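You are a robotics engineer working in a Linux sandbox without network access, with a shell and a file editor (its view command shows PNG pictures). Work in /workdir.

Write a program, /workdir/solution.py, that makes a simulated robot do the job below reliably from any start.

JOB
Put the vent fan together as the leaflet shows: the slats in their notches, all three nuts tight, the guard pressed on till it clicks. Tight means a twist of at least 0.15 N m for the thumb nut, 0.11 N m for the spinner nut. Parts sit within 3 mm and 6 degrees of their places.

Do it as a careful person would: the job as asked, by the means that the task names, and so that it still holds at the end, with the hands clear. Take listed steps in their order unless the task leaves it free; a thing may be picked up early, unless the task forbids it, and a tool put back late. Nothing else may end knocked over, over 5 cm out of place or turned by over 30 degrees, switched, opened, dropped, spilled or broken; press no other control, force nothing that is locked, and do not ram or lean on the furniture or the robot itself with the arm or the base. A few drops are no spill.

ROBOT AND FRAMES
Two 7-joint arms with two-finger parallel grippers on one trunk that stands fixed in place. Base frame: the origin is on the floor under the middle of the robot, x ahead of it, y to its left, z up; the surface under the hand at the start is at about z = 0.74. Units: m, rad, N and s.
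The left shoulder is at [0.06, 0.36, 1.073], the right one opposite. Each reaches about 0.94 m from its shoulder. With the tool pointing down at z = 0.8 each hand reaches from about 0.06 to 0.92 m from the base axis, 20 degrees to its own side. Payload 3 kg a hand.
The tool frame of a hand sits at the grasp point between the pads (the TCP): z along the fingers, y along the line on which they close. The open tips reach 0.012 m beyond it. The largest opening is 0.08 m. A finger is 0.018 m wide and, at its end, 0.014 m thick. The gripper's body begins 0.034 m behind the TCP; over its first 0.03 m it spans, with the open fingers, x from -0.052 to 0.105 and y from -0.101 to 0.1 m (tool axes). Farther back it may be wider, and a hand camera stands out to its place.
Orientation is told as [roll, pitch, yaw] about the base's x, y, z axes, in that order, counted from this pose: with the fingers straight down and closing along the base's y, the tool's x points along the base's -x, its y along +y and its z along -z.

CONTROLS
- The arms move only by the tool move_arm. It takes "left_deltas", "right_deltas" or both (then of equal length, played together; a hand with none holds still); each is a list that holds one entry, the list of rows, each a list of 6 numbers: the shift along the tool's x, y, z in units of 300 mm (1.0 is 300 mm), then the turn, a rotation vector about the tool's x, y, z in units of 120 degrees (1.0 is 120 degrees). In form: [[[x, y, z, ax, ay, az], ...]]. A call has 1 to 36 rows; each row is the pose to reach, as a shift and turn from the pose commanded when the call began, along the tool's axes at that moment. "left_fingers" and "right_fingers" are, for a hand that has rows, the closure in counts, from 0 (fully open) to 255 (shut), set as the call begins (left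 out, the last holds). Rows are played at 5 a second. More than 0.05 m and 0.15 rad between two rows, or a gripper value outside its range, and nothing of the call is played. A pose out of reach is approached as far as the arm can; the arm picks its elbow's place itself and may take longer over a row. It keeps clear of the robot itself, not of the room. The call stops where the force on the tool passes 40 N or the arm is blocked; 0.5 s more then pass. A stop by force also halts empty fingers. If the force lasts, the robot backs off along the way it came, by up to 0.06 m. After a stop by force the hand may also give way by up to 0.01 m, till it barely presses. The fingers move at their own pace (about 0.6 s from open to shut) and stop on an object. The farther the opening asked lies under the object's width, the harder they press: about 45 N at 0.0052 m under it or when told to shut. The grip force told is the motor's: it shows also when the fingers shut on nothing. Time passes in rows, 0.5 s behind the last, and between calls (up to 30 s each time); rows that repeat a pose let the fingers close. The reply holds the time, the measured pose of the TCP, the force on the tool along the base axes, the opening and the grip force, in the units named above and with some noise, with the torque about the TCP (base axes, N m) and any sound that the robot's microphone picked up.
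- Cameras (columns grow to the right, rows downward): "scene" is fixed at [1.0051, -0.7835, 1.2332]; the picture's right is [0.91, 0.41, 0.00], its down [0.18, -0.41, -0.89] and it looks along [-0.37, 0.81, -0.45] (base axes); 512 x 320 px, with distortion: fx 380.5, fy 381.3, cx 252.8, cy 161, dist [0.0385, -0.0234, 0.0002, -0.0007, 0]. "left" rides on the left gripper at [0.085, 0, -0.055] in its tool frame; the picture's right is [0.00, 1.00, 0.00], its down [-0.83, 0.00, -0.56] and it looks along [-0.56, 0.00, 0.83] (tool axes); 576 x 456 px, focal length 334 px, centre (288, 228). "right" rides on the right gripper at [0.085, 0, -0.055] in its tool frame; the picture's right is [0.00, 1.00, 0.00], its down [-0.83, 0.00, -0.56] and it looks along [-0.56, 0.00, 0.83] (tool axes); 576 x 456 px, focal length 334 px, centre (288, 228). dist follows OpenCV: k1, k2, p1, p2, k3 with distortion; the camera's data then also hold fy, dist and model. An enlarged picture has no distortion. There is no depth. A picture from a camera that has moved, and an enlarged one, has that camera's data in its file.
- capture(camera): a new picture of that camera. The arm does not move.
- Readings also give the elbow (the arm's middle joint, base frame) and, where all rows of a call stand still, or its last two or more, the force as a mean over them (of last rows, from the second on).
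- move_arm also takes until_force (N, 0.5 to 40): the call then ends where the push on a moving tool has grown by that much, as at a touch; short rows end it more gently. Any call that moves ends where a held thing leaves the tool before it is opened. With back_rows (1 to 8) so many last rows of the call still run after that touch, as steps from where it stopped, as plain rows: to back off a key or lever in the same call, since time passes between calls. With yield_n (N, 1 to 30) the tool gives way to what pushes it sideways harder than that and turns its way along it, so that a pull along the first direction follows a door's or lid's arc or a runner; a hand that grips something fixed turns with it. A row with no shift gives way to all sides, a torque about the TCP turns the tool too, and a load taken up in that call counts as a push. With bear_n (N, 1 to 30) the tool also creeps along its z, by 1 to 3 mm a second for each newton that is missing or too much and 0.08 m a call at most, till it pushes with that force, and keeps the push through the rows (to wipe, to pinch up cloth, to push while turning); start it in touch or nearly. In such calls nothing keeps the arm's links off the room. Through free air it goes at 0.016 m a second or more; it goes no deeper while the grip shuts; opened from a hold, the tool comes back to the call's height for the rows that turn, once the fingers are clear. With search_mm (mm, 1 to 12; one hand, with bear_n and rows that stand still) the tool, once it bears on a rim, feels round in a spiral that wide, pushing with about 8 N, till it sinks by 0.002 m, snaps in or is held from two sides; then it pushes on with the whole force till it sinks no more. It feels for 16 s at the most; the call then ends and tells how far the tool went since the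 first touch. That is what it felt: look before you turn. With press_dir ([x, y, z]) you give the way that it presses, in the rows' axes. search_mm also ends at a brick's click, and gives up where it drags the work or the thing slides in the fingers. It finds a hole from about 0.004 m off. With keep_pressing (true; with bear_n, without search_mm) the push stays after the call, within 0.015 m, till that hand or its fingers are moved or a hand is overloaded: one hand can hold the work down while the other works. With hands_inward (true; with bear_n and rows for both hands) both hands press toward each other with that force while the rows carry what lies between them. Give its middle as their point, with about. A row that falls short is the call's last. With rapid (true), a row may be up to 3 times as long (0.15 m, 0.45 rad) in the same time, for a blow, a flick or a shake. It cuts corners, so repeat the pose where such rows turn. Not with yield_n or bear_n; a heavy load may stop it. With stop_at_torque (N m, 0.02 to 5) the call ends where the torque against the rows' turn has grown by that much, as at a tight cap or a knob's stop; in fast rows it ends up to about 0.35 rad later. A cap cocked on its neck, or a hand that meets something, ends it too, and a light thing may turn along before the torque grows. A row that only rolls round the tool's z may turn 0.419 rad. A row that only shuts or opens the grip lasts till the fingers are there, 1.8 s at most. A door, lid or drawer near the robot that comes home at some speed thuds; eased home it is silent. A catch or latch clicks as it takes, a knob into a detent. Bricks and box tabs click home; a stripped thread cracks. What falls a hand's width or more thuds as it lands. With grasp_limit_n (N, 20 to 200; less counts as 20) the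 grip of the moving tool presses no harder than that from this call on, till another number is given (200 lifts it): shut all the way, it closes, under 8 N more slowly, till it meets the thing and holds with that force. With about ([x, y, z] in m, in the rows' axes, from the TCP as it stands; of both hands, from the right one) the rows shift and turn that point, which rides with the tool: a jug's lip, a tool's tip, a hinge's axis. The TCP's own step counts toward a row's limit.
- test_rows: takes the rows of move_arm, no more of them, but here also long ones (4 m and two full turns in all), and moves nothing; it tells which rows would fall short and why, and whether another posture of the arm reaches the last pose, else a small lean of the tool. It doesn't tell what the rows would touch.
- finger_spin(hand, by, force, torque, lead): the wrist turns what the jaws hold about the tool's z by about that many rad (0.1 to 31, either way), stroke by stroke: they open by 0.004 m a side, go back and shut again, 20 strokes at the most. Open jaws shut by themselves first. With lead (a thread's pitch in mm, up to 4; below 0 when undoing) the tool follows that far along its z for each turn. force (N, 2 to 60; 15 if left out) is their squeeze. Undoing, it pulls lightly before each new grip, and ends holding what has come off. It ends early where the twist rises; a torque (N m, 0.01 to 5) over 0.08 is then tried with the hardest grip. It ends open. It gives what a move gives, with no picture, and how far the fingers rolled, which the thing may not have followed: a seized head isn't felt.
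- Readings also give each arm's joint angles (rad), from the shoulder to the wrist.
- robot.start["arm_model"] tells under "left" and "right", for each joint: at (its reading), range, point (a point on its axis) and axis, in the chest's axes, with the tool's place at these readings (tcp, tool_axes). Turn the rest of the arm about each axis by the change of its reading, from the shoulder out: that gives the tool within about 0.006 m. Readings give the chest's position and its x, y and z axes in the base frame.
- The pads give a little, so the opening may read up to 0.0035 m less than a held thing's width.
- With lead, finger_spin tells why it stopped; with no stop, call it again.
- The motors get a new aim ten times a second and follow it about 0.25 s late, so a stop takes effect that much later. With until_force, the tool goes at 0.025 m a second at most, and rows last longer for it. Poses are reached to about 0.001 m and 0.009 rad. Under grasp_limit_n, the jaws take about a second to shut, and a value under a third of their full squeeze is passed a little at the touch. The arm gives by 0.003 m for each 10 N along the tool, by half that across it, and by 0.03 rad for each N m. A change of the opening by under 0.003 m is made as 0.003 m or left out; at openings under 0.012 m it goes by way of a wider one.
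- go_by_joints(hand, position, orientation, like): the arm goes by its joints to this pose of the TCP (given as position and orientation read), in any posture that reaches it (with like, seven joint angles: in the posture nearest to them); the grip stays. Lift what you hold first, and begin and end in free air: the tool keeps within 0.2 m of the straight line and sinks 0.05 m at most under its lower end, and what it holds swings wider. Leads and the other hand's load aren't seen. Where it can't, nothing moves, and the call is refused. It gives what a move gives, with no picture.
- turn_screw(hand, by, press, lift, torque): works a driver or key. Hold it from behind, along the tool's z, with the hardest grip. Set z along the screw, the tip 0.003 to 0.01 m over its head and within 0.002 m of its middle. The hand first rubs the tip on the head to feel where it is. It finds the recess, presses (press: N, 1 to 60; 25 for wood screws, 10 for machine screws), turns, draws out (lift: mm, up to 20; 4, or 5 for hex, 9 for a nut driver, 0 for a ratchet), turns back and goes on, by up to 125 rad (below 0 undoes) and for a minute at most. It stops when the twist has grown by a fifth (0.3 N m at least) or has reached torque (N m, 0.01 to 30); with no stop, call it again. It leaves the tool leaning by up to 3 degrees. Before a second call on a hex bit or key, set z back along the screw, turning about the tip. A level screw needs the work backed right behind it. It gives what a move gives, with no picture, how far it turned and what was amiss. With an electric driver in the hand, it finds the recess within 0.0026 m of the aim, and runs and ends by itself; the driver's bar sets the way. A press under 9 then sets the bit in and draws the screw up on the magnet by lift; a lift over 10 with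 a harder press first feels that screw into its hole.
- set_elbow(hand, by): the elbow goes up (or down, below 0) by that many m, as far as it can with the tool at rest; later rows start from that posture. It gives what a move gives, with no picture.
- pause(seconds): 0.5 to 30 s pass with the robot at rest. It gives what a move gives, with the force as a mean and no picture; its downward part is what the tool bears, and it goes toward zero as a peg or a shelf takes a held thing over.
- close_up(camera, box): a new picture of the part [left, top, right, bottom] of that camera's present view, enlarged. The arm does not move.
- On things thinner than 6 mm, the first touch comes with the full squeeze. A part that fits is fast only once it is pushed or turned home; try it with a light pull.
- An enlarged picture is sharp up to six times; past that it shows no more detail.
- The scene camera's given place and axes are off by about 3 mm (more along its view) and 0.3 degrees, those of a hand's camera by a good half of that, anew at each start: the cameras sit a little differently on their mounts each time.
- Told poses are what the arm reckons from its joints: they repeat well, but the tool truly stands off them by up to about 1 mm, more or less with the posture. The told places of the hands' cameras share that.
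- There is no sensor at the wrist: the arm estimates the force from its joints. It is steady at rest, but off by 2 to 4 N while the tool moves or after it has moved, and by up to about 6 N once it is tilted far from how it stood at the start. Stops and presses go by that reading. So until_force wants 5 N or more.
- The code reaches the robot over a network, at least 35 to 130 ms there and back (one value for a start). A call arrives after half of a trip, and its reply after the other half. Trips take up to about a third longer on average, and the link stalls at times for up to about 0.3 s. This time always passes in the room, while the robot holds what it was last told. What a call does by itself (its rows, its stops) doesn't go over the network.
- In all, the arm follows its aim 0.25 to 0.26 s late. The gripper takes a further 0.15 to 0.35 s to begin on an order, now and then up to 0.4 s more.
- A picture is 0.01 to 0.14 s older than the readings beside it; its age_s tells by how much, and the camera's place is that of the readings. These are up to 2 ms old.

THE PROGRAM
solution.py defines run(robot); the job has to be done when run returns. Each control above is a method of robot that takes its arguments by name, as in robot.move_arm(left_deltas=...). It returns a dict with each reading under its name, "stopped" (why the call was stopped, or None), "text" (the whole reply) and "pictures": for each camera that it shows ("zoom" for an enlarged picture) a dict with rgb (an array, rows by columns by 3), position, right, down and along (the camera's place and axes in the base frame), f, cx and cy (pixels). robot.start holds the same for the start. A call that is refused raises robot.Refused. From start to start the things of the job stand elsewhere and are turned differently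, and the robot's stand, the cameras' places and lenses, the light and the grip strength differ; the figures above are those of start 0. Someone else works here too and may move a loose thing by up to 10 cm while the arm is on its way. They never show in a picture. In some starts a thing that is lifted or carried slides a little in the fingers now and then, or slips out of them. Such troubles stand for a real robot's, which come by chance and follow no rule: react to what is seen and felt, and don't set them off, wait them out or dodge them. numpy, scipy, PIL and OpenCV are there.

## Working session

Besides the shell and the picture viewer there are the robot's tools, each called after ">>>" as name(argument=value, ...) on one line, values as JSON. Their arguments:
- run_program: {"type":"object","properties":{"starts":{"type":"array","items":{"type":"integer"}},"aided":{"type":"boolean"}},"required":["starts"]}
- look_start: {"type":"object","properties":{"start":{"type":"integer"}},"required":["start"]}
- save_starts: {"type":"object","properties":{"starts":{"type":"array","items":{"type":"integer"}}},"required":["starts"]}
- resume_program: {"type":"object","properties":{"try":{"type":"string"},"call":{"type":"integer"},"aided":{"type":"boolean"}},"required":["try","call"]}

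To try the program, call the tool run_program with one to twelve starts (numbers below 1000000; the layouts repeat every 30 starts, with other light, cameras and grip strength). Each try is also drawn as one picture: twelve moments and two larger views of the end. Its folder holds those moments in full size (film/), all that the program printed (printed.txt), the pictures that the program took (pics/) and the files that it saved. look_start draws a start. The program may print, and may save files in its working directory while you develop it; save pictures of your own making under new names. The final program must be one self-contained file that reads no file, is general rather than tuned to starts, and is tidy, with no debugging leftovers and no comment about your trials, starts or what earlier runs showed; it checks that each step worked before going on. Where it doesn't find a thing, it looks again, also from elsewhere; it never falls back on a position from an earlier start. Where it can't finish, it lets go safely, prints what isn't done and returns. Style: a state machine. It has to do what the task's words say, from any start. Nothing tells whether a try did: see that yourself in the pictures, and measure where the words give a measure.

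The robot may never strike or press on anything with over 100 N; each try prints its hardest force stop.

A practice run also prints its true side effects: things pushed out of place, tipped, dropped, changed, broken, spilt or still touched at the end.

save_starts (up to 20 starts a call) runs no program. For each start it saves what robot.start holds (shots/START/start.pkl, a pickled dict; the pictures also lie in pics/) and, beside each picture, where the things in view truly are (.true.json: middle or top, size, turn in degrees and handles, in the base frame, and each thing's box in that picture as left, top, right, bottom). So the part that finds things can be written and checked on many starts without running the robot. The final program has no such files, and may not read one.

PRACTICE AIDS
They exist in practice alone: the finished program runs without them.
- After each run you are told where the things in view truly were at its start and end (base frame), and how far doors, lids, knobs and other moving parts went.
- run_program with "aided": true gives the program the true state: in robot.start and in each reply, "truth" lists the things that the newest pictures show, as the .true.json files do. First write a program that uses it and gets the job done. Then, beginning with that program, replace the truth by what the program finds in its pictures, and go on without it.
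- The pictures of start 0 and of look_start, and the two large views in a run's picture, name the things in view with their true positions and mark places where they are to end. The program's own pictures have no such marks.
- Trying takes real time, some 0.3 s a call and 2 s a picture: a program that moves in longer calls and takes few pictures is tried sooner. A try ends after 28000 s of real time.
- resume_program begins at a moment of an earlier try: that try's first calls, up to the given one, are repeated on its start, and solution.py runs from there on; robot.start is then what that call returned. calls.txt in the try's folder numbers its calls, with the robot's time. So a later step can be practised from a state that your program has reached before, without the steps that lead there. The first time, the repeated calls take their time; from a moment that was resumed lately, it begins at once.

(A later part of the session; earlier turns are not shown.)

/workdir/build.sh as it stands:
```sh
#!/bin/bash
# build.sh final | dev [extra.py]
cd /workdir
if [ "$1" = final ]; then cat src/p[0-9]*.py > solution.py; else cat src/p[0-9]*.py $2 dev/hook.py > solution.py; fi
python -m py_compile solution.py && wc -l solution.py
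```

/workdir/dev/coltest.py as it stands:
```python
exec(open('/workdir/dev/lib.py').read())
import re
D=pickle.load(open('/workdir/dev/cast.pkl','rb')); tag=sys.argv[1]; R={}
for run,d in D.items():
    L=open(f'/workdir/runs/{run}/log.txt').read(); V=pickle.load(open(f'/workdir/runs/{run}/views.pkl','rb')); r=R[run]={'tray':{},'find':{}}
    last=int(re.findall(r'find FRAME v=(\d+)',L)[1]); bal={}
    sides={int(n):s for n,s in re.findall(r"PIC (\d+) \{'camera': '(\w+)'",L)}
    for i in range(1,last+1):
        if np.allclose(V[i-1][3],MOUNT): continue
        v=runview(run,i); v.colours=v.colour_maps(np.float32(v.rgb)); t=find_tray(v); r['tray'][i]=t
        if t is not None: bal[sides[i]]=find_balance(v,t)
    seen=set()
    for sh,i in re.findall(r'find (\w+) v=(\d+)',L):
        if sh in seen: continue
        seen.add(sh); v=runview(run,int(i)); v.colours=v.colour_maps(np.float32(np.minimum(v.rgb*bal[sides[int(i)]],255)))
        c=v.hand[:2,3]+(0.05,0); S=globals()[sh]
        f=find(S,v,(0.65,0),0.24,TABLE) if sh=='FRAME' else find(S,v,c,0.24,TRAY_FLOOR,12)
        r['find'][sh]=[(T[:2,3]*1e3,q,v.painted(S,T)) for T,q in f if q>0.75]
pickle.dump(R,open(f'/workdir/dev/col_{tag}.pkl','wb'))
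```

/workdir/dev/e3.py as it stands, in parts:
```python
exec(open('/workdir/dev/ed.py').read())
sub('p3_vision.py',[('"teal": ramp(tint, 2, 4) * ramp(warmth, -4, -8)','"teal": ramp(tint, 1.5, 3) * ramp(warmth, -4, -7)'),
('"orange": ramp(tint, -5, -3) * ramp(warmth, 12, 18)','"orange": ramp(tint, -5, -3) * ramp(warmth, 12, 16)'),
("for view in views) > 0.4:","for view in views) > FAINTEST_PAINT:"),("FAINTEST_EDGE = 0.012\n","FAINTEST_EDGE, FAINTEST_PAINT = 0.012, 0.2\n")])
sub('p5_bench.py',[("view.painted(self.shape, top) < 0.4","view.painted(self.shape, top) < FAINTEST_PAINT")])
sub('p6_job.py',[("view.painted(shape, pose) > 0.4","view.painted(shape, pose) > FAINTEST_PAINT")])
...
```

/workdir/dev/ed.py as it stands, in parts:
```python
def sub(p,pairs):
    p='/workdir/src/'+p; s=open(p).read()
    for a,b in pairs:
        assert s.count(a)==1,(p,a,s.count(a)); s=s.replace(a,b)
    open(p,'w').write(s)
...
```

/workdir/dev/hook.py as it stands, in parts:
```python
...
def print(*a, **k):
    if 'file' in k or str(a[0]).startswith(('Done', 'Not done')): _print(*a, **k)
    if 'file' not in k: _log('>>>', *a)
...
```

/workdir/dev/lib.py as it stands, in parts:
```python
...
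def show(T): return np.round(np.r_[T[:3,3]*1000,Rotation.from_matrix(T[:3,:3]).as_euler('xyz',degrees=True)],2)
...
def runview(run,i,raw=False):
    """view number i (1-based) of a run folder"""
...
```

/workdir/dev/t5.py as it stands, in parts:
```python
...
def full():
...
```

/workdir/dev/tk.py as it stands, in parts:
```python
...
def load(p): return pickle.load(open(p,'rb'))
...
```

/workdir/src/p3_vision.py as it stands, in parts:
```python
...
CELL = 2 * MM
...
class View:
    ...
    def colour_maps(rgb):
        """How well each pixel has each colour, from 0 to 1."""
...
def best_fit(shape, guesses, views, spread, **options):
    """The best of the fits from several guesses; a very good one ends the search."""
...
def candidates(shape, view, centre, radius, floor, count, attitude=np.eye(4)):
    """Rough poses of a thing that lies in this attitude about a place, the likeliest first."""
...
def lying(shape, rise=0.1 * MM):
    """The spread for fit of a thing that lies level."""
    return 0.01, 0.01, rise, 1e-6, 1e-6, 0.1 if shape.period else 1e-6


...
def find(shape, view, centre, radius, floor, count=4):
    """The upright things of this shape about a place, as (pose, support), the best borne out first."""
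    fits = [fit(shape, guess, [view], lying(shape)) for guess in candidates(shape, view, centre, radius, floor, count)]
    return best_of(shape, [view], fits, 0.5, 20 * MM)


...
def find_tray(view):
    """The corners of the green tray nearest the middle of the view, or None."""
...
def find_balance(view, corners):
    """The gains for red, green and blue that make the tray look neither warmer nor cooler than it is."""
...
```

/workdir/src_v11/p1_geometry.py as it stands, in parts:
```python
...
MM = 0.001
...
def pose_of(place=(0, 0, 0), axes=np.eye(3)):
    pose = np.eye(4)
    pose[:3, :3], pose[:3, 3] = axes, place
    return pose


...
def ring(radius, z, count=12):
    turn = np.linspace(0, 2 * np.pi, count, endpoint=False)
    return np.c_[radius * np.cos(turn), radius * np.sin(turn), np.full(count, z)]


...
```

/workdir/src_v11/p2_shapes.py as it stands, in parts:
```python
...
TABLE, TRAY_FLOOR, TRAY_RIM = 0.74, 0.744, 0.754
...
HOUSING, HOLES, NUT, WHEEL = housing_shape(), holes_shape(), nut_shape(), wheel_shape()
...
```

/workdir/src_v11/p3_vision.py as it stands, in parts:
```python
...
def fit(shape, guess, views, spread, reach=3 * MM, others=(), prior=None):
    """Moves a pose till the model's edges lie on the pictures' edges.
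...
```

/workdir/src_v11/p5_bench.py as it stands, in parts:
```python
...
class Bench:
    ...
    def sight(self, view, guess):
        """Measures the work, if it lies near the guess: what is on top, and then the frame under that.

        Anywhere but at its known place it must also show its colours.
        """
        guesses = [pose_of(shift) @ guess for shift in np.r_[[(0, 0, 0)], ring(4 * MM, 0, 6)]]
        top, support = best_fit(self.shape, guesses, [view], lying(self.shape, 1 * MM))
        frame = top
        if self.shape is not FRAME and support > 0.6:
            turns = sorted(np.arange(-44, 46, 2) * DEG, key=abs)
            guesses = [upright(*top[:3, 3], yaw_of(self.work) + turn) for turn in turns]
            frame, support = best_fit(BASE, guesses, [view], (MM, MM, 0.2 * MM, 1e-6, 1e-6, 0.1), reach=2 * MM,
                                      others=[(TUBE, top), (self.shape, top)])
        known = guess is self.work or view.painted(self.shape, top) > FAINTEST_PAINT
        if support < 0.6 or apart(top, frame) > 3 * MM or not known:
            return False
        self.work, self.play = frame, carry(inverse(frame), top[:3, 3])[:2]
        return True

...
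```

```bash
cd /workdir && cat dev/lib.py; grep -n "find HOUSING" runs/043_start124/log.txt runs/047_start100/log.txt; grep -n "spots" src/p2_shapes.py
```

```text
import sys,glob,pickle,json,os
for _f in sorted(glob.glob('/workdir/src/p[123]*.py')): exec(compile(open(_f).read(),_f,'exec'))
sys.path.insert(0,'/workdir/dev'); import tk
def loadv(path,h,mount=None):
    p=pickle.load(open(path,'rb'))
    if 'last' in p: place,op=p['last'][h+'_position'],p['last'][h+'_opening']
    else:
        told=np.c_[p['right'],p['down'],p['along']]; place=p['position']-told@MOUNT[:3,:3].T@MOUNT[:3,3]; op=0.08
    return View(p,place,op,MOUNT if mount is None else mount)
def overlay(v,items,k=2,crop=True,others=()):
    im=cv2.resize(v.rgb,None,fx=k,fy=k,interpolation=cv2.INTER_CUBIC); allp=[]
    for shape,pose in items:
        e=v.edges(shape,pose,0.4*MM,others)
        if e is None: continue
        px=(v.project(e['points'])[0]+0.5)*k-0.5; allp.append(px)
        ok=e['found']&(np.abs(e['offset'])<np.maximum(0.35*MM*e['scale'],0.8))
        for q,o in zip(px,ok): cv2.circle(im,(int(q[0]*16),int(q[1]*16)),14,(0,255,0) if o else (255,0,0),-1,cv2.LINE_AA,4)
    if crop and allp:
        a=np.vstack(allp);lo=np.maximum(a.min(0)-25,0).astype(int);hi=(a.max(0)+25).astype(int); im=im[lo[1]:hi[1],lo[0]:hi[0]]
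    return im
def sheet(ims,f,cols=3,w=520,h=None):
    h=h or int(w*0.8); out=[]
    for i in ims:
        s=min(w/i.shape[1],h/i.shape[0]); out.append(cv2.resize(i,None,fx=s,fy=s,interpolation=cv2.INTER_AREA if s<1 else cv2.INTER_CUBIC))
    tk.save(out,f,cols)
def show(T): return np.round(np.r_[T[:3,3]*1000,Rotation.from_matrix(T[:3,:3]).as_euler('xyz',degrees=True)],2)
def bundle(items,views,mount=None,free=(2e-3,2e-3,1e-6,4e-3,4e-3,4e-3),spread=(.01,.01,.003,1e-6,1e-6,.1)):
    """items: [shape,pose]; one camera mount for all views"""
    mount=MOUNT.copy() if mount is None else mount.copy(); m0=mount.copy(); n=len(items); p0=[it[1].copy() for it in items]
    for span in np.r_[np.geomspace(4*MM,.4*MM,10),[.4*MM]*4]:
        H=np.diag(1/np.square(np.r_[free,np.tile(spread,n)]))
        err=[np.r_[a[:3,3]-b[:3,3],Rotation.from_matrix(a[:3,:3]@b[:3,:3].T).as_rotvec()] for a,b in [(m0,mount)]+[(a,it[1]) for a,it in zip(p0,items)]]
        g=H@np.concatenate(err); res=[]
        for v in views:
            v.camera=v.hand@mount
            for i,(sh,T) in enumerate(items):
                e=v.edges(sh,T,span)
                if e is None: continue
                J=np.zeros((len(e['offset']),6+6*n))
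                J[:,6+6*i:12+6*i]=np.c_[e['gain'],np.cross(e['points']-T[:3,3],e['gain'])]
                J[:,:3]=-e['gain']@v.hand[:3,:3]; J[:,3:6]=-np.cross(e['points']-v.camera[:3,3],e['gain'])@v.hand[:3,:3]
                H=H+J.T@(J*e['weight'][:,None]); g=g+J.T@(e['weight']*e['offset']); res.append(np.sqrt(np.average(e['offset']**2,weights=e['weight']+1e-9)))
        d=np.linalg.solve(H,g)
        mount=pose_of(mount[:3,3]+d[:3],spin(d[3:6])@mount[:3,:3])
        for i,it in enumerate(items):
            s=d[6+6*i:12+6*i]; it[1]=pose_of(it[1][:3,3]+s[:3],spin(s[3:])@it[1][:3,:3])
    for v in views: v.camera=v.hand@mount
    return mount,res
def dmount(m): return np.round(np.r_[(m[:3,3]-MOUNT[:3,3])*1e3,Rotation.from_matrix(m[:3,:3]@MOUNT[:3,:3].T).as_rotvec()*1e3],2)
def groupfix(shape,obs,span=1*MM,others=()):
    """per edge group: least-squares shift (lateral, z) in mm over (view,pose) pairs"""
    out={}
    for v,T in obs:
        e=v.edges(shape,T,span,others)
        if e is None: continue
        t=shape.tangents[e['keep']]; lat=np.cross(t,[0,0,1.]); up=np.cross(lat,t); gl=e['gain']@T[:3,:3]*MM
        for g,a,b,o,w,f in zip(shape.groups[e['keep']],(gl*lat).sum(1),(gl*up).sum(1),e['offset'],e['weight'],e['found']): out.setdefault(g,[]).append((a,b,o,w,f))
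    for g in sorted(out):
        a=np.array(out[g]);J=a[:,:2];w=a[:,3]
        d=np.linalg.solve(J.T@(J*w[:,None])+np.eye(2)*.5,J.T@(w*a[:,2])); l=(J[:,0]*w)@a[:,2]/((J[:,0]**2)@w+1e-9)
        P=shape.points[shape.groups==g]*1e3; t=shape.tangents[shape.groups==g][0]
        print(f'g{g} p0={np.round(P[0],1)} out={np.round(np.cross(t,[0,0,1]))} n={len(a)} found={a[:,4].mean():.2f} w={w.mean():.2f} lat,z={np.round(d,2)} latonly={l:.2f}')
np.set_printoptions(suppress=True,linewidth=200)
def calib(v):
    f=v.fingers; r=find_mount(v); v.fingers=f; return r
def startmount(s,h):
    st=pickle.load(open(f'/workdir/shots/{s}/start.pkl','rb')); return calib(View(st['pictures'][h],st[h+'_position'],.08,MOUNT))[0]
FLAT=(.01,.01,.001,1e-6,1e-6,.1); ROUND=(.01,.01,.001,1e-6,1e-6,1e-6)
from PIL import Image
_BAL={}
def runview(run,i,raw=False):
    """view number i (1-based) of a run folder"""
    d=glob.glob(f'/workdir/runs/{run}')[0]; V=pickle.load(open(d+'/views.pkl','rb')); meta,place,op,mount,*bal=V[i-1]
    if bal: bal=bal[0]
    elif raw: bal=np.ones(3)
    else:
        k=2 if np.allclose(mount,V[1][3]) else 4
        if (d,k) not in _BAL: w=runview(run,k,True); _BAL[d,k]=find_balance(w,find_tray(w))
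        bal=_BAL[d,k]
    for f in sorted(glob.glob(d+'/pics/*.json')):
        if f.endswith('true.json'): continue
        j=json.load(open(f))
        if np.allclose(j['position'],meta['position'],atol=1e-6) and abs(j['f']-meta['f'])<1e-6 and j.get('age_s')==meta.get('age_s',j.get('age_s')):
            v=View({**meta,'rgb':np.array(Image.open(f[:-4]+'png').convert('RGB'))},place,op,mount,bal); v.index=i; v.bal=bal; return v
def picview(path,mount=None,op=0.08,bal=np.ones(3)):
    """a view from a saved picture and its json"""
    j=json.load(open(path[:-4]+'.json')); told=np.c_[j['right'],j['down'],j['along']]
    place=np.array(j['position'])-told@MOUNT[:3,:3].T@MOUNT[:3,3]
    return View({**j,'rgb':np.array(Image.open(path).convert('RGB'))},place,op,MOUNT if mount is None else mount,bal)
runs/043_start124/log.txt:284:   find HOUSING v=39 [532.7 -377.2 744.1 0.0 0.0 2.6 q=0.93]
runs/043_start124/log.txt:285:   find HOUSING v=39 [533.4 -377.3 740.4 -0.0 0.0 2.1 q=0.53]
runs/043_start124/log.txt:380:   find HOUSING v=55 [534.0 -377.9 744.0 0.0 0.0 2.6 q=0.93]
runs/043_start124/log.txt:381:   find HOUSING v=55 [534.7 -378.0 740.4 -0.0 -0.0 3.1 q=0.59]
runs/043_start124/log.txt:489:   find HOUSING v=69 [532.1 -378.1 744.0 -0.0 0.0 2.6 q=0.51]
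runs/043_start124/log.txt:490:   find HOUSING v=69 [536.8 -378.1 740.3 0.0 -0.0 1.8 q=0.61]
runs/043_start124/log.txt:493:   find HOUSING v=70
runs/043_start124/log.txt:494:   find HOUSING v=70
runs/043_start124/log.txt:497:   find HOUSING v=71 [535.8 -378.2 744.0 0.0 -0.0 2.7 q=0.98]
runs/043_start124/log.txt:498:   find HOUSING v=71 [536.6 -378.3 740.1 -0.0 -0.0 2.7 q=0.65]
runs/047_start100/log.txt:238:   find HOUSING v=39 [683.6 -212.0 744.1 0.0 -0.0 86.9 q=0.93]
runs/047_start100/log.txt:239:   find HOUSING v=39 [684.6 -212.0 740.3 -0.0 -0.0 85.7 q=0.62]
```

```bash
cd /workdir && cat > dev/hs.py <<'E'
exec(open('/workdir/dev/lib.py').read())
for run in ('043_start124','047_start100'):
    w=runview(run,5); w.colours=w.colour_maps(np.float32(w.rgb)); bal=find_balance(w,find_tray(w)); print(bal)
    v=runview(run,39); print(v.bal)
    for b in (v.bal,bal):
        v.colours=v.colour_maps(np.float32(np.minimum(v.rgb*b,255)))
        for d in ((0.05,0),(0.051,0),(0.05,0.001),(0.051,0.001)):
            c=v.hand[:2,3]+d
            C=candidates(HOUSING,v,c,0.24,TRAY_FLOOR,12)
            print(run,d,[ (tuple(show(g)[[0,1,5]]),round(fit(HOUSING,g,[v],lying(HOUSING))[1],2)) for g in C[:4]], len(C))
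E
python dev/hs.py | sed 's/np.float64//g'; grep -n "HOUSING\b" src/p2_shapes.py; sed -n 1,400p src/p2_shapes.py | grep -n "paint" 
```

```text
[1.         1.05947388 1.12248491]
[1.         1.03679493 1.11804168]
043_start124 (0.05, 0) [(((531.6), (-377.7), (1.59)), (0.93)), (((533.6), (-369.7), (3.17)), (0.36)), (((521.6), (-377.7), (1.59)), (0.52)), (((525.6), (-385.7), (84.1)), (0.29))] 12
043_start124 (0.051, 0) [(((534.6), (-375.7), (4.76)), (0.93)), (((526.6), (-377.7), (0.0)), (0.47)), (((526.6), (-369.7), (7.93)), (0.28)), (((526.6), (-385.7), (84.1)), (0.25))] 12
043_start124 (0.05, 0.001) [(((531.6), (-376.7), (1.59)), (0.93)), (((523.6), (-376.7), (1.59)), (0.5)), (((527.6), (-384.7), (85.68)), (0.3)), (((539.6), (-374.7), (3.17)), (0.29))] 12
043_start124 (0.051, 0.001) [(((532.6), (-376.7), (1.59)), (0.93)), (((524.6), (-374.7), (11.11)), (0.28)), (((526.6), (-384.7), (85.68)), (0.29)), (((540.6), (-374.7), (1.59)), (0.3))] 12
043_start124 (0.05, 0) [(((529.6), (-377.7), (1.59)), (0.5)), (((537.6), (-373.7), (6.35)), (0.31)), (((521.6), (-377.7), (1.59)), (0.52)), (((529.6), (-369.7), (3.17)), (0.31))] 12
043_start124 (0.051, 0) [(((534.6), (-375.7), (4.76)), (0.93)), (((526.6), (-373.7), (7.93)), (0.34)), (((528.6), (-383.7), (85.68)), (0.24)), (((536.6), (-383.7), (85.68)), (0.21))] 12
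043_start124 (0.05, 0.001) [(((531.6), (-376.7), (1.59)), (0.93)), (((523.6), (-376.7), (1.59)), (0.5)), (((527.6), (-384.7), (85.68)), (0.3)), (((539.6), (-374.7), (3.17)), (0.29))] 12
043_start124 (0.051, 0.001) [(((530.6), (-376.7), (1.59)), (0.93)), (((538.6), (-374.7), (6.35)), (0.33)), (((522.6), (-376.7), (1.59)), (0.53)), (((526.6), (-384.7), (85.68)), (0.29))] 12
[1.00848553 1.0042338  1.        ]
[1.00487821 1.03341546 1.        ]
047_start100 (0.05, 0) [(((684.6), (-210.6), (85.68)), (0.93)), (((676.6), (-210.6), (85.68)), (0.43)), (((692.6), (-212.6), (87.27)), (0.39)), (((684.6), (-218.6), (87.27)), (0.38))] 12
047_start100 (0.051, 0) [(((683.6), (-210.6), (85.68)), (0.93)), (((675.6), (-216.6), (79.33)), (0.33)), (((673.6), (-208.6), (15.87)), (0.36)), (((691.6), (-212.6), (87.27)), (0.38))] 12
047_start100 (0.05, 0.001) [(((682.6), (-211.6), (85.68)), (0.93)), (((674.6), (-215.6), (79.33)), (0.29)), (((690.6), (-213.6), (87.27)), (0.39)), (((678.6), (-203.6), (4.76)), (0.32))] 12
047_start100 (0.051, 0.001) [(((681.6), (-211.6), (85.68)), (0.93)), (((673.6), (-211.6), (69.81)), (0.34)), (((689.6), (-213.6), (87.27)), (0.43)), (((677.6), (-203.6), (4.76)), (0.37))] 12
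047_start100 (0.05, 0) [(((680.6), (-210.6), (85.68)), (0.48)), (((688.6), (-212.6), (85.68)), (0.43)), (((680.6), (-218.6), (80.92)), (0.29)), (((672.6), (-212.6), (20.63)), (0.29))] 12
047_start100 (0.051, 0) [(((681.6), (-210.6), (85.68)), (0.94)), (((679.6), (-218.6), (79.33)), (0.25)), (((673.6), (-210.6), (69.81)), (0.32)), (((689.6), (-212.6), (85.68)), (0.42))] 12
047_start100 (0.05, 0.001) [(((682.6), (-211.6), (85.68)), (0.93)), (((674.6), (-215.6), (79.33)), (0.29)), (((678.6), (-203.6), (4.76)), (0.32)), (((690.6), (-213.6), (87.27)), (0.39))] 12
047_start100 (0.051, 0.001) [(((681.6), (-211.6), (85.68)), (0.93)), (((673.6), (-211.6), (69.81)), (0.34)), (((677.6), (-203.6), (4.76)), (0.37)), (((689.6), (-213.6), (87.27)), (0.43))] 12
175:HOUSING, HOLES, NUT, WHEEL = housing_shape(), holes_shape(), nut_shape(), wheel_shape()
48:    shape.paint("white", [(x, y, 16) for x in (-70, -35, 0, 35) for y in (-73, 73)] + [(-70, 0, 16)])
49:    shape.paint("red", [(x, y, 16) for x in (66, 70, 73) for y in (-27, -15, 0, 15, 27)])
71:    shape.paint("grey", [(x, y, z) for x in (-48, -24, 0, 24, 48) for y, z in ((0, 9), (17, 1.5))])
86:    shape.paint("slate", [(x, y, z) for x in (-48, -24, 0, 24, 48) for y, z in ((0, 9), (15, 1.5), (9, 0))])
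87:    shape.paint("slate", [(x, 0, 4.5) for x in (-61, -59, 59, 61)])
98:    shape.paint("white", ring(70, lift + 4, 8))
137:    shape.paint("black", ring(7, 16.7, 8))
147:    shape.paint("teal", ring(10, 21.6, 8))
158:    shape.paint("orange", ring(7, 16.8, 8))
168:    shape.paint("white", ring(55, lift + 11.3))
169:    shape.paint("white", ring(9, lift + 41.6, 6))
```

```bash
cd /workdir && cat dev/ed.py && python - <<'E'
exec(open('/workdir/dev/ed.py').read())
E
cat src/p1_geometry.py; cat src/p4_arm.py
```

```text
def sub(p,pairs):
    p='/workdir/src/'+p; s=open(p).read()
    for a,b in pairs:
        assert s.count(a)==1,(p,a,s.count(a)); s=s.replace(a,b)
    open(p,'w').write(s)
def between(p,a,b,new):
    p='/workdir/src/'+p; s=open(p).read(); i=s.index(a); j=s.index(b,i) if b else len(s)
    open(p,'w').write(s[:i]+new+s[j:])
"""Puts the vent fan together: slats, housing, two thumb nuts, wheel, spinner nut and guard.

Things are found by fitting models of their edges to the hand cameras' pictures. Job holds the states, and run
steps through them. A step that fails one of its checks raises Setback; the part is then laid back or fetched
from where it fell, and the step is tried again.
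"""
from collections import Counter
from contextlib import suppress
from dataclasses import dataclass

import cv2
import numpy as np
from scipy.spatial.transform import Rotation

MM = 0.001
DEG = np.pi / 180


# ---------------------------------------------------------------- geometry

def unit(vector):
    return vector / np.linalg.norm(vector)


def pose_of(place=(0, 0, 0), axes=np.eye(3)):
    pose = np.eye(4)
    pose[:3, :3], pose[:3, 3] = axes, place
    return pose


def spin(vector):
    return Rotation.from_rotvec(vector).as_matrix()


def upright(x, y, z, yaw=0.0):
    return pose_of((x, y, z), spin([0, 0, yaw]))


def raised(pose, rise):
    return pose_of((0, 0, rise)) @ pose


def at_height(pose, z):
    return raised(pose, z - pose[2, 3])


def carry(pose, points):
    return np.asarray(points, float) @ pose[:3, :3].T + pose[:3, 3]


def shifted(pose, x=0.0, y=0.0, z=0.0):
    """The pose moved along its own axes."""
    return pose @ pose_of((x, y, z))


def inverse(pose):
    return np.linalg.inv(pose)


def angles_of(pose):
    return Rotation.from_matrix(pose[:3, :3]).as_euler("xyz")


def posed(place, angles):
    return pose_of(place, Rotation.from_euler("xyz", angles).as_matrix())


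def unrolled(hand):
    """A hand's pose turned about its fingertips till they close along a level line."""
    return shifted(posed(carry(hand, (0, 0, -9 * MM)), angles_of(hand) * (0, 1, 1)), z=9 * MM)


def yaw_of(pose):
    return np.arctan2(pose[1, 0], pose[0, 0])


def tilt_of(pose):
    return np.arccos(np.clip(pose[2, 2], -1, 1))


def overturned(pose):
    return tilt_of(pose) > 55 * DEG


def levelled(pose):
    return upright(*pose[:3, 3], yaw_of(pose))


def wrap(angle, period=2 * np.pi):
    return (angle + period / 2) % period - period / 2


def apart(one, other):
    """The level distance between two poses."""
    return np.linalg.norm(one[:2, 3] - other[:2, 3])


def step_between(one, other):
    """The shift and the rotation vector that lead from one pose to another, in the first one's axes."""
    step = inverse(one) @ other
    return np.r_[step[:3, 3], Rotation.from_matrix(step[:3, :3]).as_rotvec()]


def gap(one, other):
    """The distance and the angle between two poses."""
    return np.linalg.norm(step_between(one, other).reshape(2, 3), axis=1)


def ring(radius, z, count=12):
    turn = np.linspace(0, 2 * np.pi, count, endpoint=False)
    return np.c_[radius * np.cos(turn), radius * np.sin(turn), np.full(count, z)]


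class Shape:
    """A thing's model, given in mm: its sharp edges, its solid bodies and some coloured spots.

    period is the turn after which it looks the same (0 for a round thing).
    """

    def __init__(self, spacing, period=2 * np.pi):
        self.spacing, self.period = spacing, period
        self.points, self.tangents, self.walls = np.zeros((0, 3)), np.zeros((0, 3)), np.zeros(0)
        self.rods, self.boxes, self.tubes, self.spots = [], [], [], []
        self.attitudes = [np.eye(4)]    # the ways in which it can lie on a floor

    def _add(self, points, tangents, wall=0):
        self.points = np.vstack([self.points, points * MM])
        self.tangents = np.vstack([self.tangents, np.broadcast_to(tangents, points.shape)])
        self.walls = np.r_[self.walls, np.full(len(points), wall * MM)]

    def line(self, start, end, wall=0):
        """wall is the height of an upright face below the line that looks to its right."""
        start, end = np.array(start, float), np.array(end, float)
        length = np.linalg.norm(end - start)
        count = max(2, round(length / self.spacing))
        self._add(start + np.outer((np.arange(count) + 0.5) / count, end - start), (end - start) / length, wall)

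    def rectangle(self, x0, x1, y0, y1, z, wall=0):
        corners = [(x0, y0, z), (x1, y0, z), (x1, y1, z), (x0, y1, z)]
        for i in range(4):
            self.line(corners[i - 1], corners[i], wall)

    def circle(self, radius, z, x=0.0, y=0.0):
        spokes = ring(1, 0, max(16, round(2 * np.pi * radius / self.spacing)))
        self._add(radius * spokes + (x, y, z), np.cross((0, 0, 1), spokes))

    def rod(self, radius, start, end):
        """A cylinder, seen by its two flanks."""
        count = round(np.linalg.norm(np.subtract(end, start)) / self.spacing)
        self.rods.append((radius * MM, np.linspace(start, end, count) * MM))

    def box(self, x0, x1, y0, y1, z0, z1):
        self.boxes.append(np.sort([[x0, y0, z0], [x1, y1, z1]], axis=0) * MM)

    def tube(self, outer, z0, z1, inner=0.0, x=0.0, y=0.0):
        self.tubes.append(np.array([outer, inner, z0, z1, x, y]) * MM)

    def paint(self, colour, points):
        self.spots.append((colour, np.array(points, float) * MM))

    def middle(self, pose):
        return carry(pose, (self.points.min(0) + self.points.max(0)) / 2)

    def outline(self, eye):
        """Points on the edges as the eye sees them, and the edges' directions there.

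        A wall that is seen nearly edge-on shows its foot, not its top.
        """
        rays = eye - self.points
        breadth = self.walls * (np.cross(self.tangents, (0, 0, 1)) * rays).sum(1) / np.linalg.norm(rays, axis=1)
        sunk = np.outer(self.walls * (breadth > 0) * (breadth < 3.5 * MM), (0, 0, 1))
        points, tangents = [self.points - sunk], [self.tangents]
        for radius, axis in self.rods:
            along = unit(axis[-1] - axis[0])
            for side in (-1, 1):
                points.append(axis + side * radius * unit(np.cross(along, eye - axis[0])))
                tangents.append(np.tile(along, (len(axis), 1)))
        return np.vstack(points), np.vstack(tangents)

    def hides(self, eye, points, grow):
        """Which of the points the bodies, grown by a margin, hide from the eye (all in the thing's axes)."""
        rays = points - eye
        rays[np.abs(rays) < 1e-9] = 1e-9
        hidden = np.zeros(len(points), bool)
        for low, high in self.boxes:
            ends = np.sort([(low - grow - eye) / rays, (high + grow - eye) / rays], axis=0)
            hidden |= np.maximum(ends[0].max(1), 0) < np.minimum(ends[1].min(1), 1)
        for outer, inner, z0, z1, x, y in self.tubes:
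            ends = np.sort([(z0 - grow - eye[2]) / rays[:, 2], (z1 + grow - eye[2]) / rays[:, 2]], axis=0)
            first, last = np.maximum(ends[0], 0), np.minimum(ends[1], 1)
            start, flat = eye[:2] - (x, y), rays[:, :2]
            nearest = np.clip(-(flat @ start) / (flat ** 2).sum(1), first, last)
            reach = [np.linalg.norm(start + flat * t[:, None], axis=1) for t in (nearest, first, last)]
            hidden |= (first < last) & (reach[0] < outer + grow) & (np.maximum(*reach[1:]) > inner - grow)
        return hidden


# ---------------------------------------------------------------- the arms

FLIP = np.array([-1.0, 1.0, -1.0])
WIDEST = 0.08
TRAVEL = 0.89
UPPER_ARM, FOREARM, JOINT_RADIUS = 0.327, 0.393, 0.09


class Setback(Exception):
    """A step didn't work out."""


class Link:
    """The robot, its latest readings and what it has heard."""

    def __init__(self, robot):
        self.robot, self.reply, self.sounds = robot, robot.start, []

    def call(self, control, **arguments):
        try:
            self.reply = getattr(self.robot, control)(**arguments)
        except self.robot.Refused as refusal:
            raise Setback(f"{control} was refused: {refusal}") from refusal
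        self.sounds += [line for line in self.reply["text"].splitlines() if line.startswith("heard")]
        return self.reply

    def heard(self, *words):
        return any(word in sound for sound in self.sounds for word in words)


class Arm:
    """One arm with its gripper and camera.

    Rows count from the commanded pose, which the arm misses by a little each time. So that pose is kept
    as the aim, and is drawn toward the readings only slowly.
    """

    def __init__(self, link, side):
        self.link, self.side = link, side
        self.sign = 1 if side == "left" else -1
        self.shoulder = np.array([0.06, self.sign * 0.36, 1.073])
        self.mount, self.balance = MOUNT, np.ones(3)
        self.aim, self.trust = self.pose, 1

    def reading(self, name):
        return self.link.reply[f"{self.side}_{name}"]

    @property
    def pose(self):
        return posed(self.reading("position"), self.reading("orientation"))

    @property
    def opening(self):
        return self.reading("opening")

    def wrist(self, pose):
        """How far the wrist is turned from the middle of its range at this pose."""
        x, y, _ = pose[:3, 3] - self.shoulder
        return wrap(yaw_of(pose) - np.arctan2(y, x) + self.sign * 45 * DEG)

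    def slack(self, pose):
        """How far inside the arm's limits a pose lies: its reach counts threefold, the wrist's range 0.1 m a radian."""
        reach = 0.795 - np.linalg.norm(pose[:2, 3] - self.shoulder[:2])
        return min(3 * reach, 0.1 * (155 * DEG - abs(self.wrist(pose))))

    def joints_for(self, pose):
        """Where the raised elbow and the wrist's bend stand when the hand has this pose."""
        bend = carry(pose, (0, 0, 0.207)) - self.shoulder
        bend -= 0.088 * unit(bend - (bend @ pose[:3, 2]) * pose[:3, 2])
        along = (bend @ bend + UPPER_ARM ** 2 - FOREARM ** 2) / (2 * np.linalg.norm(bend))
        up = unit(np.cross(bend, np.cross((0, 0, 1), bend)))
        elbow = along * unit(bend) + np.sqrt(max(UPPER_ARM ** 2 - along ** 2, 0)) * up
        return self.shoulder + (elbow, bend)

    def line(self, start, end, stride):
        """Poses along the straight way, turning the way that the wrist can."""
        first, last = (np.r_[pose[:3, 3], angles_of(pose)] for pose in (start, end))
        change = last - first
        change[5] = self.wrist(end) - self.wrist(start) + wrap(change[5] - self.wrist(end) + self.wrist(start))
        count = int(max(np.linalg.norm(change[:3]) / stride, np.linalg.norm(change[3:]) / 0.13)) + 1
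        steps = first + np.outer(np.arange(1, count + 1) / count, change)
        return [posed(step[:3], step[3:]) for step in steps]

    def send(self, rows, opening=None, **options):
        """Plays rows of shift (m) and turn (rad) in the hand's axes; tells why the call was stopped, if it was."""
        rows = np.array(rows, float)
        options[f"{self.side}_deltas"] = [(rows * np.r_[FLIP / 0.3, FLIP / (120 * DEG)]).tolist()]
        if opening is not None:
            options[f"{self.side}_fingers"] = round(255 * (1 - opening / WIDEST))
        stopped = self.link.call("move_arm", **options)["stopped"]
        self.aim = self.aim @ pose_of(rows[-1, :3], spin(rows[-1, 3:]))
        if stopped and ("until_force" not in options or "held thing" in stopped):
            self.aim, self.trust = self.pose, 1
            raise Setback(f"the {self.side} arm was stopped: {stopped}")
        return stopped

    def play(self, poses, opening=None, **options):
        return self.send([step_between(self.aim, pose) for pose in poses], opening, **options)

    def follow(self, poses, opening=None):
        """Goes through the poses, where nothing should be in the way."""
        for i in range(0, len(poses), 20):
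            part = poses[i:i + 20]
            self.play(part + part[-1:], opening)
            distance, turn = gap(self.pose, self.aim)
            self.trust = 1 if distance > 2.5 * MM or turn > 1.2 * DEG else min(self.trust + 1, 8)
            step = step_between(self.aim, self.pose) / self.trust
            self.aim = self.aim @ pose_of(step[:3], spin(step[3:]))
            if distance > 12 * MM or turn > 4 * DEG:
                raise Setback(f"the {self.side} arm fell short")

    def go(self, *targets, opening=None, stride=0.035):
        ends = [self.aim, *targets]
        self.follow([pose for start, end in zip(ends, targets) for pose in self.line(start, end, stride)], opening)

    def travel(self, target, opening=None):
        """Goes up, across and down."""
        corners = [at_height(pose, TRAVEL) for pose in (self.aim, target) if pose[2, 3] < TRAVEL - 5 * MM]
        self.go(*corners, target, opening=opening)

    def lower(self, target):
        """Goes to a pose nearby, slowly at the end, and stops at a touch; gives the height by which it fell short."""
        start, near = self.aim, self.line(target, self.aim, 6 * MM)[0]
        way = self.line(start, near, max(4 * MM, gap(start, near)[0] / 30)) + self.line(near, target, 1.5 * MM)
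        if self.play(way, until_force=7):
            self.aim = min(self.line(start, target, 0.2 * MM), key=lambda pose: gap(pose, self.pose)[0])
        return self.pose[2, 3] - target[2, 3]

    def press(self, poses, force):
        """Goes through the poses while bearing down with a force; then eases off."""
        self.play(poses, bear_n=force)
        for _ in range(6):
            if self.reading("ft_force")[2] > 6:
                self.rise(0.3 * MM * self.reading("ft_force")[2])
        self.aim, self.trust = self.pose, 1

    def rise(self, height):
        self.play(self.line(self.aim, raised(self.aim, height), 0.015))

    def advance(self, distance):
        """Goes the way that the fingers point."""
        self.send(np.outer((1, 2, 3), (0, 0, -distance / 3, 0, 0, 0)))

    def fingers(self, opening):
        self.send([np.zeros(6)], opening)

    def roll(self, angle, sink=0.0, press=0.0):
        """Turns the hand about its own axis, anticlockwise from above; it sinks on the way, and by press at once."""
        count = int(abs(angle) / 0.39) + 1
        shares = np.r_[np.zeros(2 * (press != 0)), np.arange(1, count + 1) / count]
        self.send(np.outer(shares, (0, 0, -sink, 0, 0, angle)) - (0, 0, press, 0, 0, 0))

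    def within_wrist(self, angle):
        """The roll that comes nearest to this angle, give or take a full turn, within the wrist's range."""
        joint = self.reading("joint angles")[6] + 45 * DEG
        return joint - np.clip(wrap(joint - angle), -158 * DEG, 158 * DEG)

    def unwind(self):
        """Goes back to the plain posture, in free air, if the shoulder's joints have turned against each other."""
        joints = self.reading("joint angles")
        if abs(joints[2]) > 0.8:
            with suppress(Setback):
                self.link.call("go_by_joints", hand=self.side, like=[joints[0] + joints[2], 0, 0, *joints[3:]],
                               position=self.reading("position"), orientation=self.reading("orientation"))
            self.aim, self.trust = self.pose, 1

    def look(self):
        picture = self.link.robot.capture(camera=self.side)["pictures"][self.side]
        return View(picture, self.reading("position"), self.opening, self.mount, self.balance)
```

```bash
cd /workdir && cp dev/col_new.pkl dev/col_mid.pkl && python - <<'E'
exec(open('/workdir/dev/ed.py').read())
sub('p1_geometry.py',[('''    return np.c_[radius * np.cos(turn), radius * np.sin(turn), np.full(count, z)]
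''','''    return np.c_[radius * np.cos(turn), radius * np.sin(turn), np.full(count, z)]


def around(pose, radius, count):
    """The pose, and a ring of poses about it."""
    return [pose, *(pose_of(shift) @ pose for shift in ring(radius, 0, count))]
''')])
sub('p3_vision.py',[('''    fits = [fit(shape, guess, [view], lying(shape)) for guess in candidates(shape, view, centre, radius, floor, count)]
''','''    fits = [best_fit(shape, around(guess, CELL, 4), [view], lying(shape))
            for guess in candidates(shape, view, centre, radius, floor, count)]
''')])
sub('p5_bench.py',[('''        guesses = [pose_of(shift) @ guess for shift in np.r_[[(0, 0, 0)], ring(4 * MM, 0, 6)]]
        top, support = best_fit(self.shape, guesses, [view], lying(self.shape, 1 * MM))
''','''        top, support = best_fit(self.shape, around(guess, 4 * MM, 6), [view], lying(self.shape, 1 * MM))
''')])
E
nproc; time timeout 560 python dev/coltest.py new
```

```text
2
real	8m32.095s
user	8m16.487s
sys	0m10.564s
```

```bash
cd /workdir && cat > dev/colcmp2.py <<'E'
import pickle, numpy as np
A=pickle.load(open('/workdir/dev/col_mid.pkl','rb')); B=pickle.load(open('/workdir/dev/col_new.pkl','rb'))
N={'FRAME':1,'SLAT':None,'HOUSING':1,'NUT':2,'WHEEL':1,'SPINNER':1,'GUARD':1}
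for run in A:
    a,b=A[run],B[run]
    for sh in a['find']:
        fa,fb=a['find'][sh],b['find'][sh]
        f=lambda F:' '.join(f'{np.round(x).astype(int)}{q:.2f}/{p:.2f}' for x,q,p in F)
        if len(fa)!=len(fb) or (N[sh] and len(fb)!=N[sh]) or (sh=='SLAT' and len(fb)!=4):
            print(run,f"{sh}: mid {f(fa)} | new {f(fb)}")
E
python dev/colcmp2.py; grep -n "NOTCHES =" src/*.py
```

```text
043_start124 HOUSING: mid  | new [ 533 -377]0.93/0.94
044_start129 SLAT: mid [719 203]1.00/0.21 [722 148]1.00/0.21 [712 313]0.98/0.57 | new [715 258]1.00/0.39 [719 203]1.00/0.21 [722 148]1.00/0.21 [712 313]0.98/0.57
045_start130 FRAME: mid  | new 
045_start132 FRAME: mid  | new 
045_start134 WHEEL: mid  | new 
046_start152 WHEEL: mid  | new 
047_start100 HOUSING: mid  | new [ 684 -212]0.93/0.91
048_start156 WHEEL: mid  | new 
048_start162 FRAME: mid  | new 
051_start23 FRAME: mid  | new 
051_start53 FRAME: mid  | new 
051_start56 HOUSING: mid  | new [ 626 -361]0.96/1.00
051_start83 FRAME: mid  | new 
src/p2_shapes.py:10:NOTCHES = (32, 4, -24, -52)
```

```bash
cd /workdir && rm -rf src_v12 && cp -r src src_v12 && ./build.sh final && cp solution.py solution_final_v12.py && awk 'length>120' solution.py | head; ./build.sh dev
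```

```text
1615 solution.py
1693 solution.py
```

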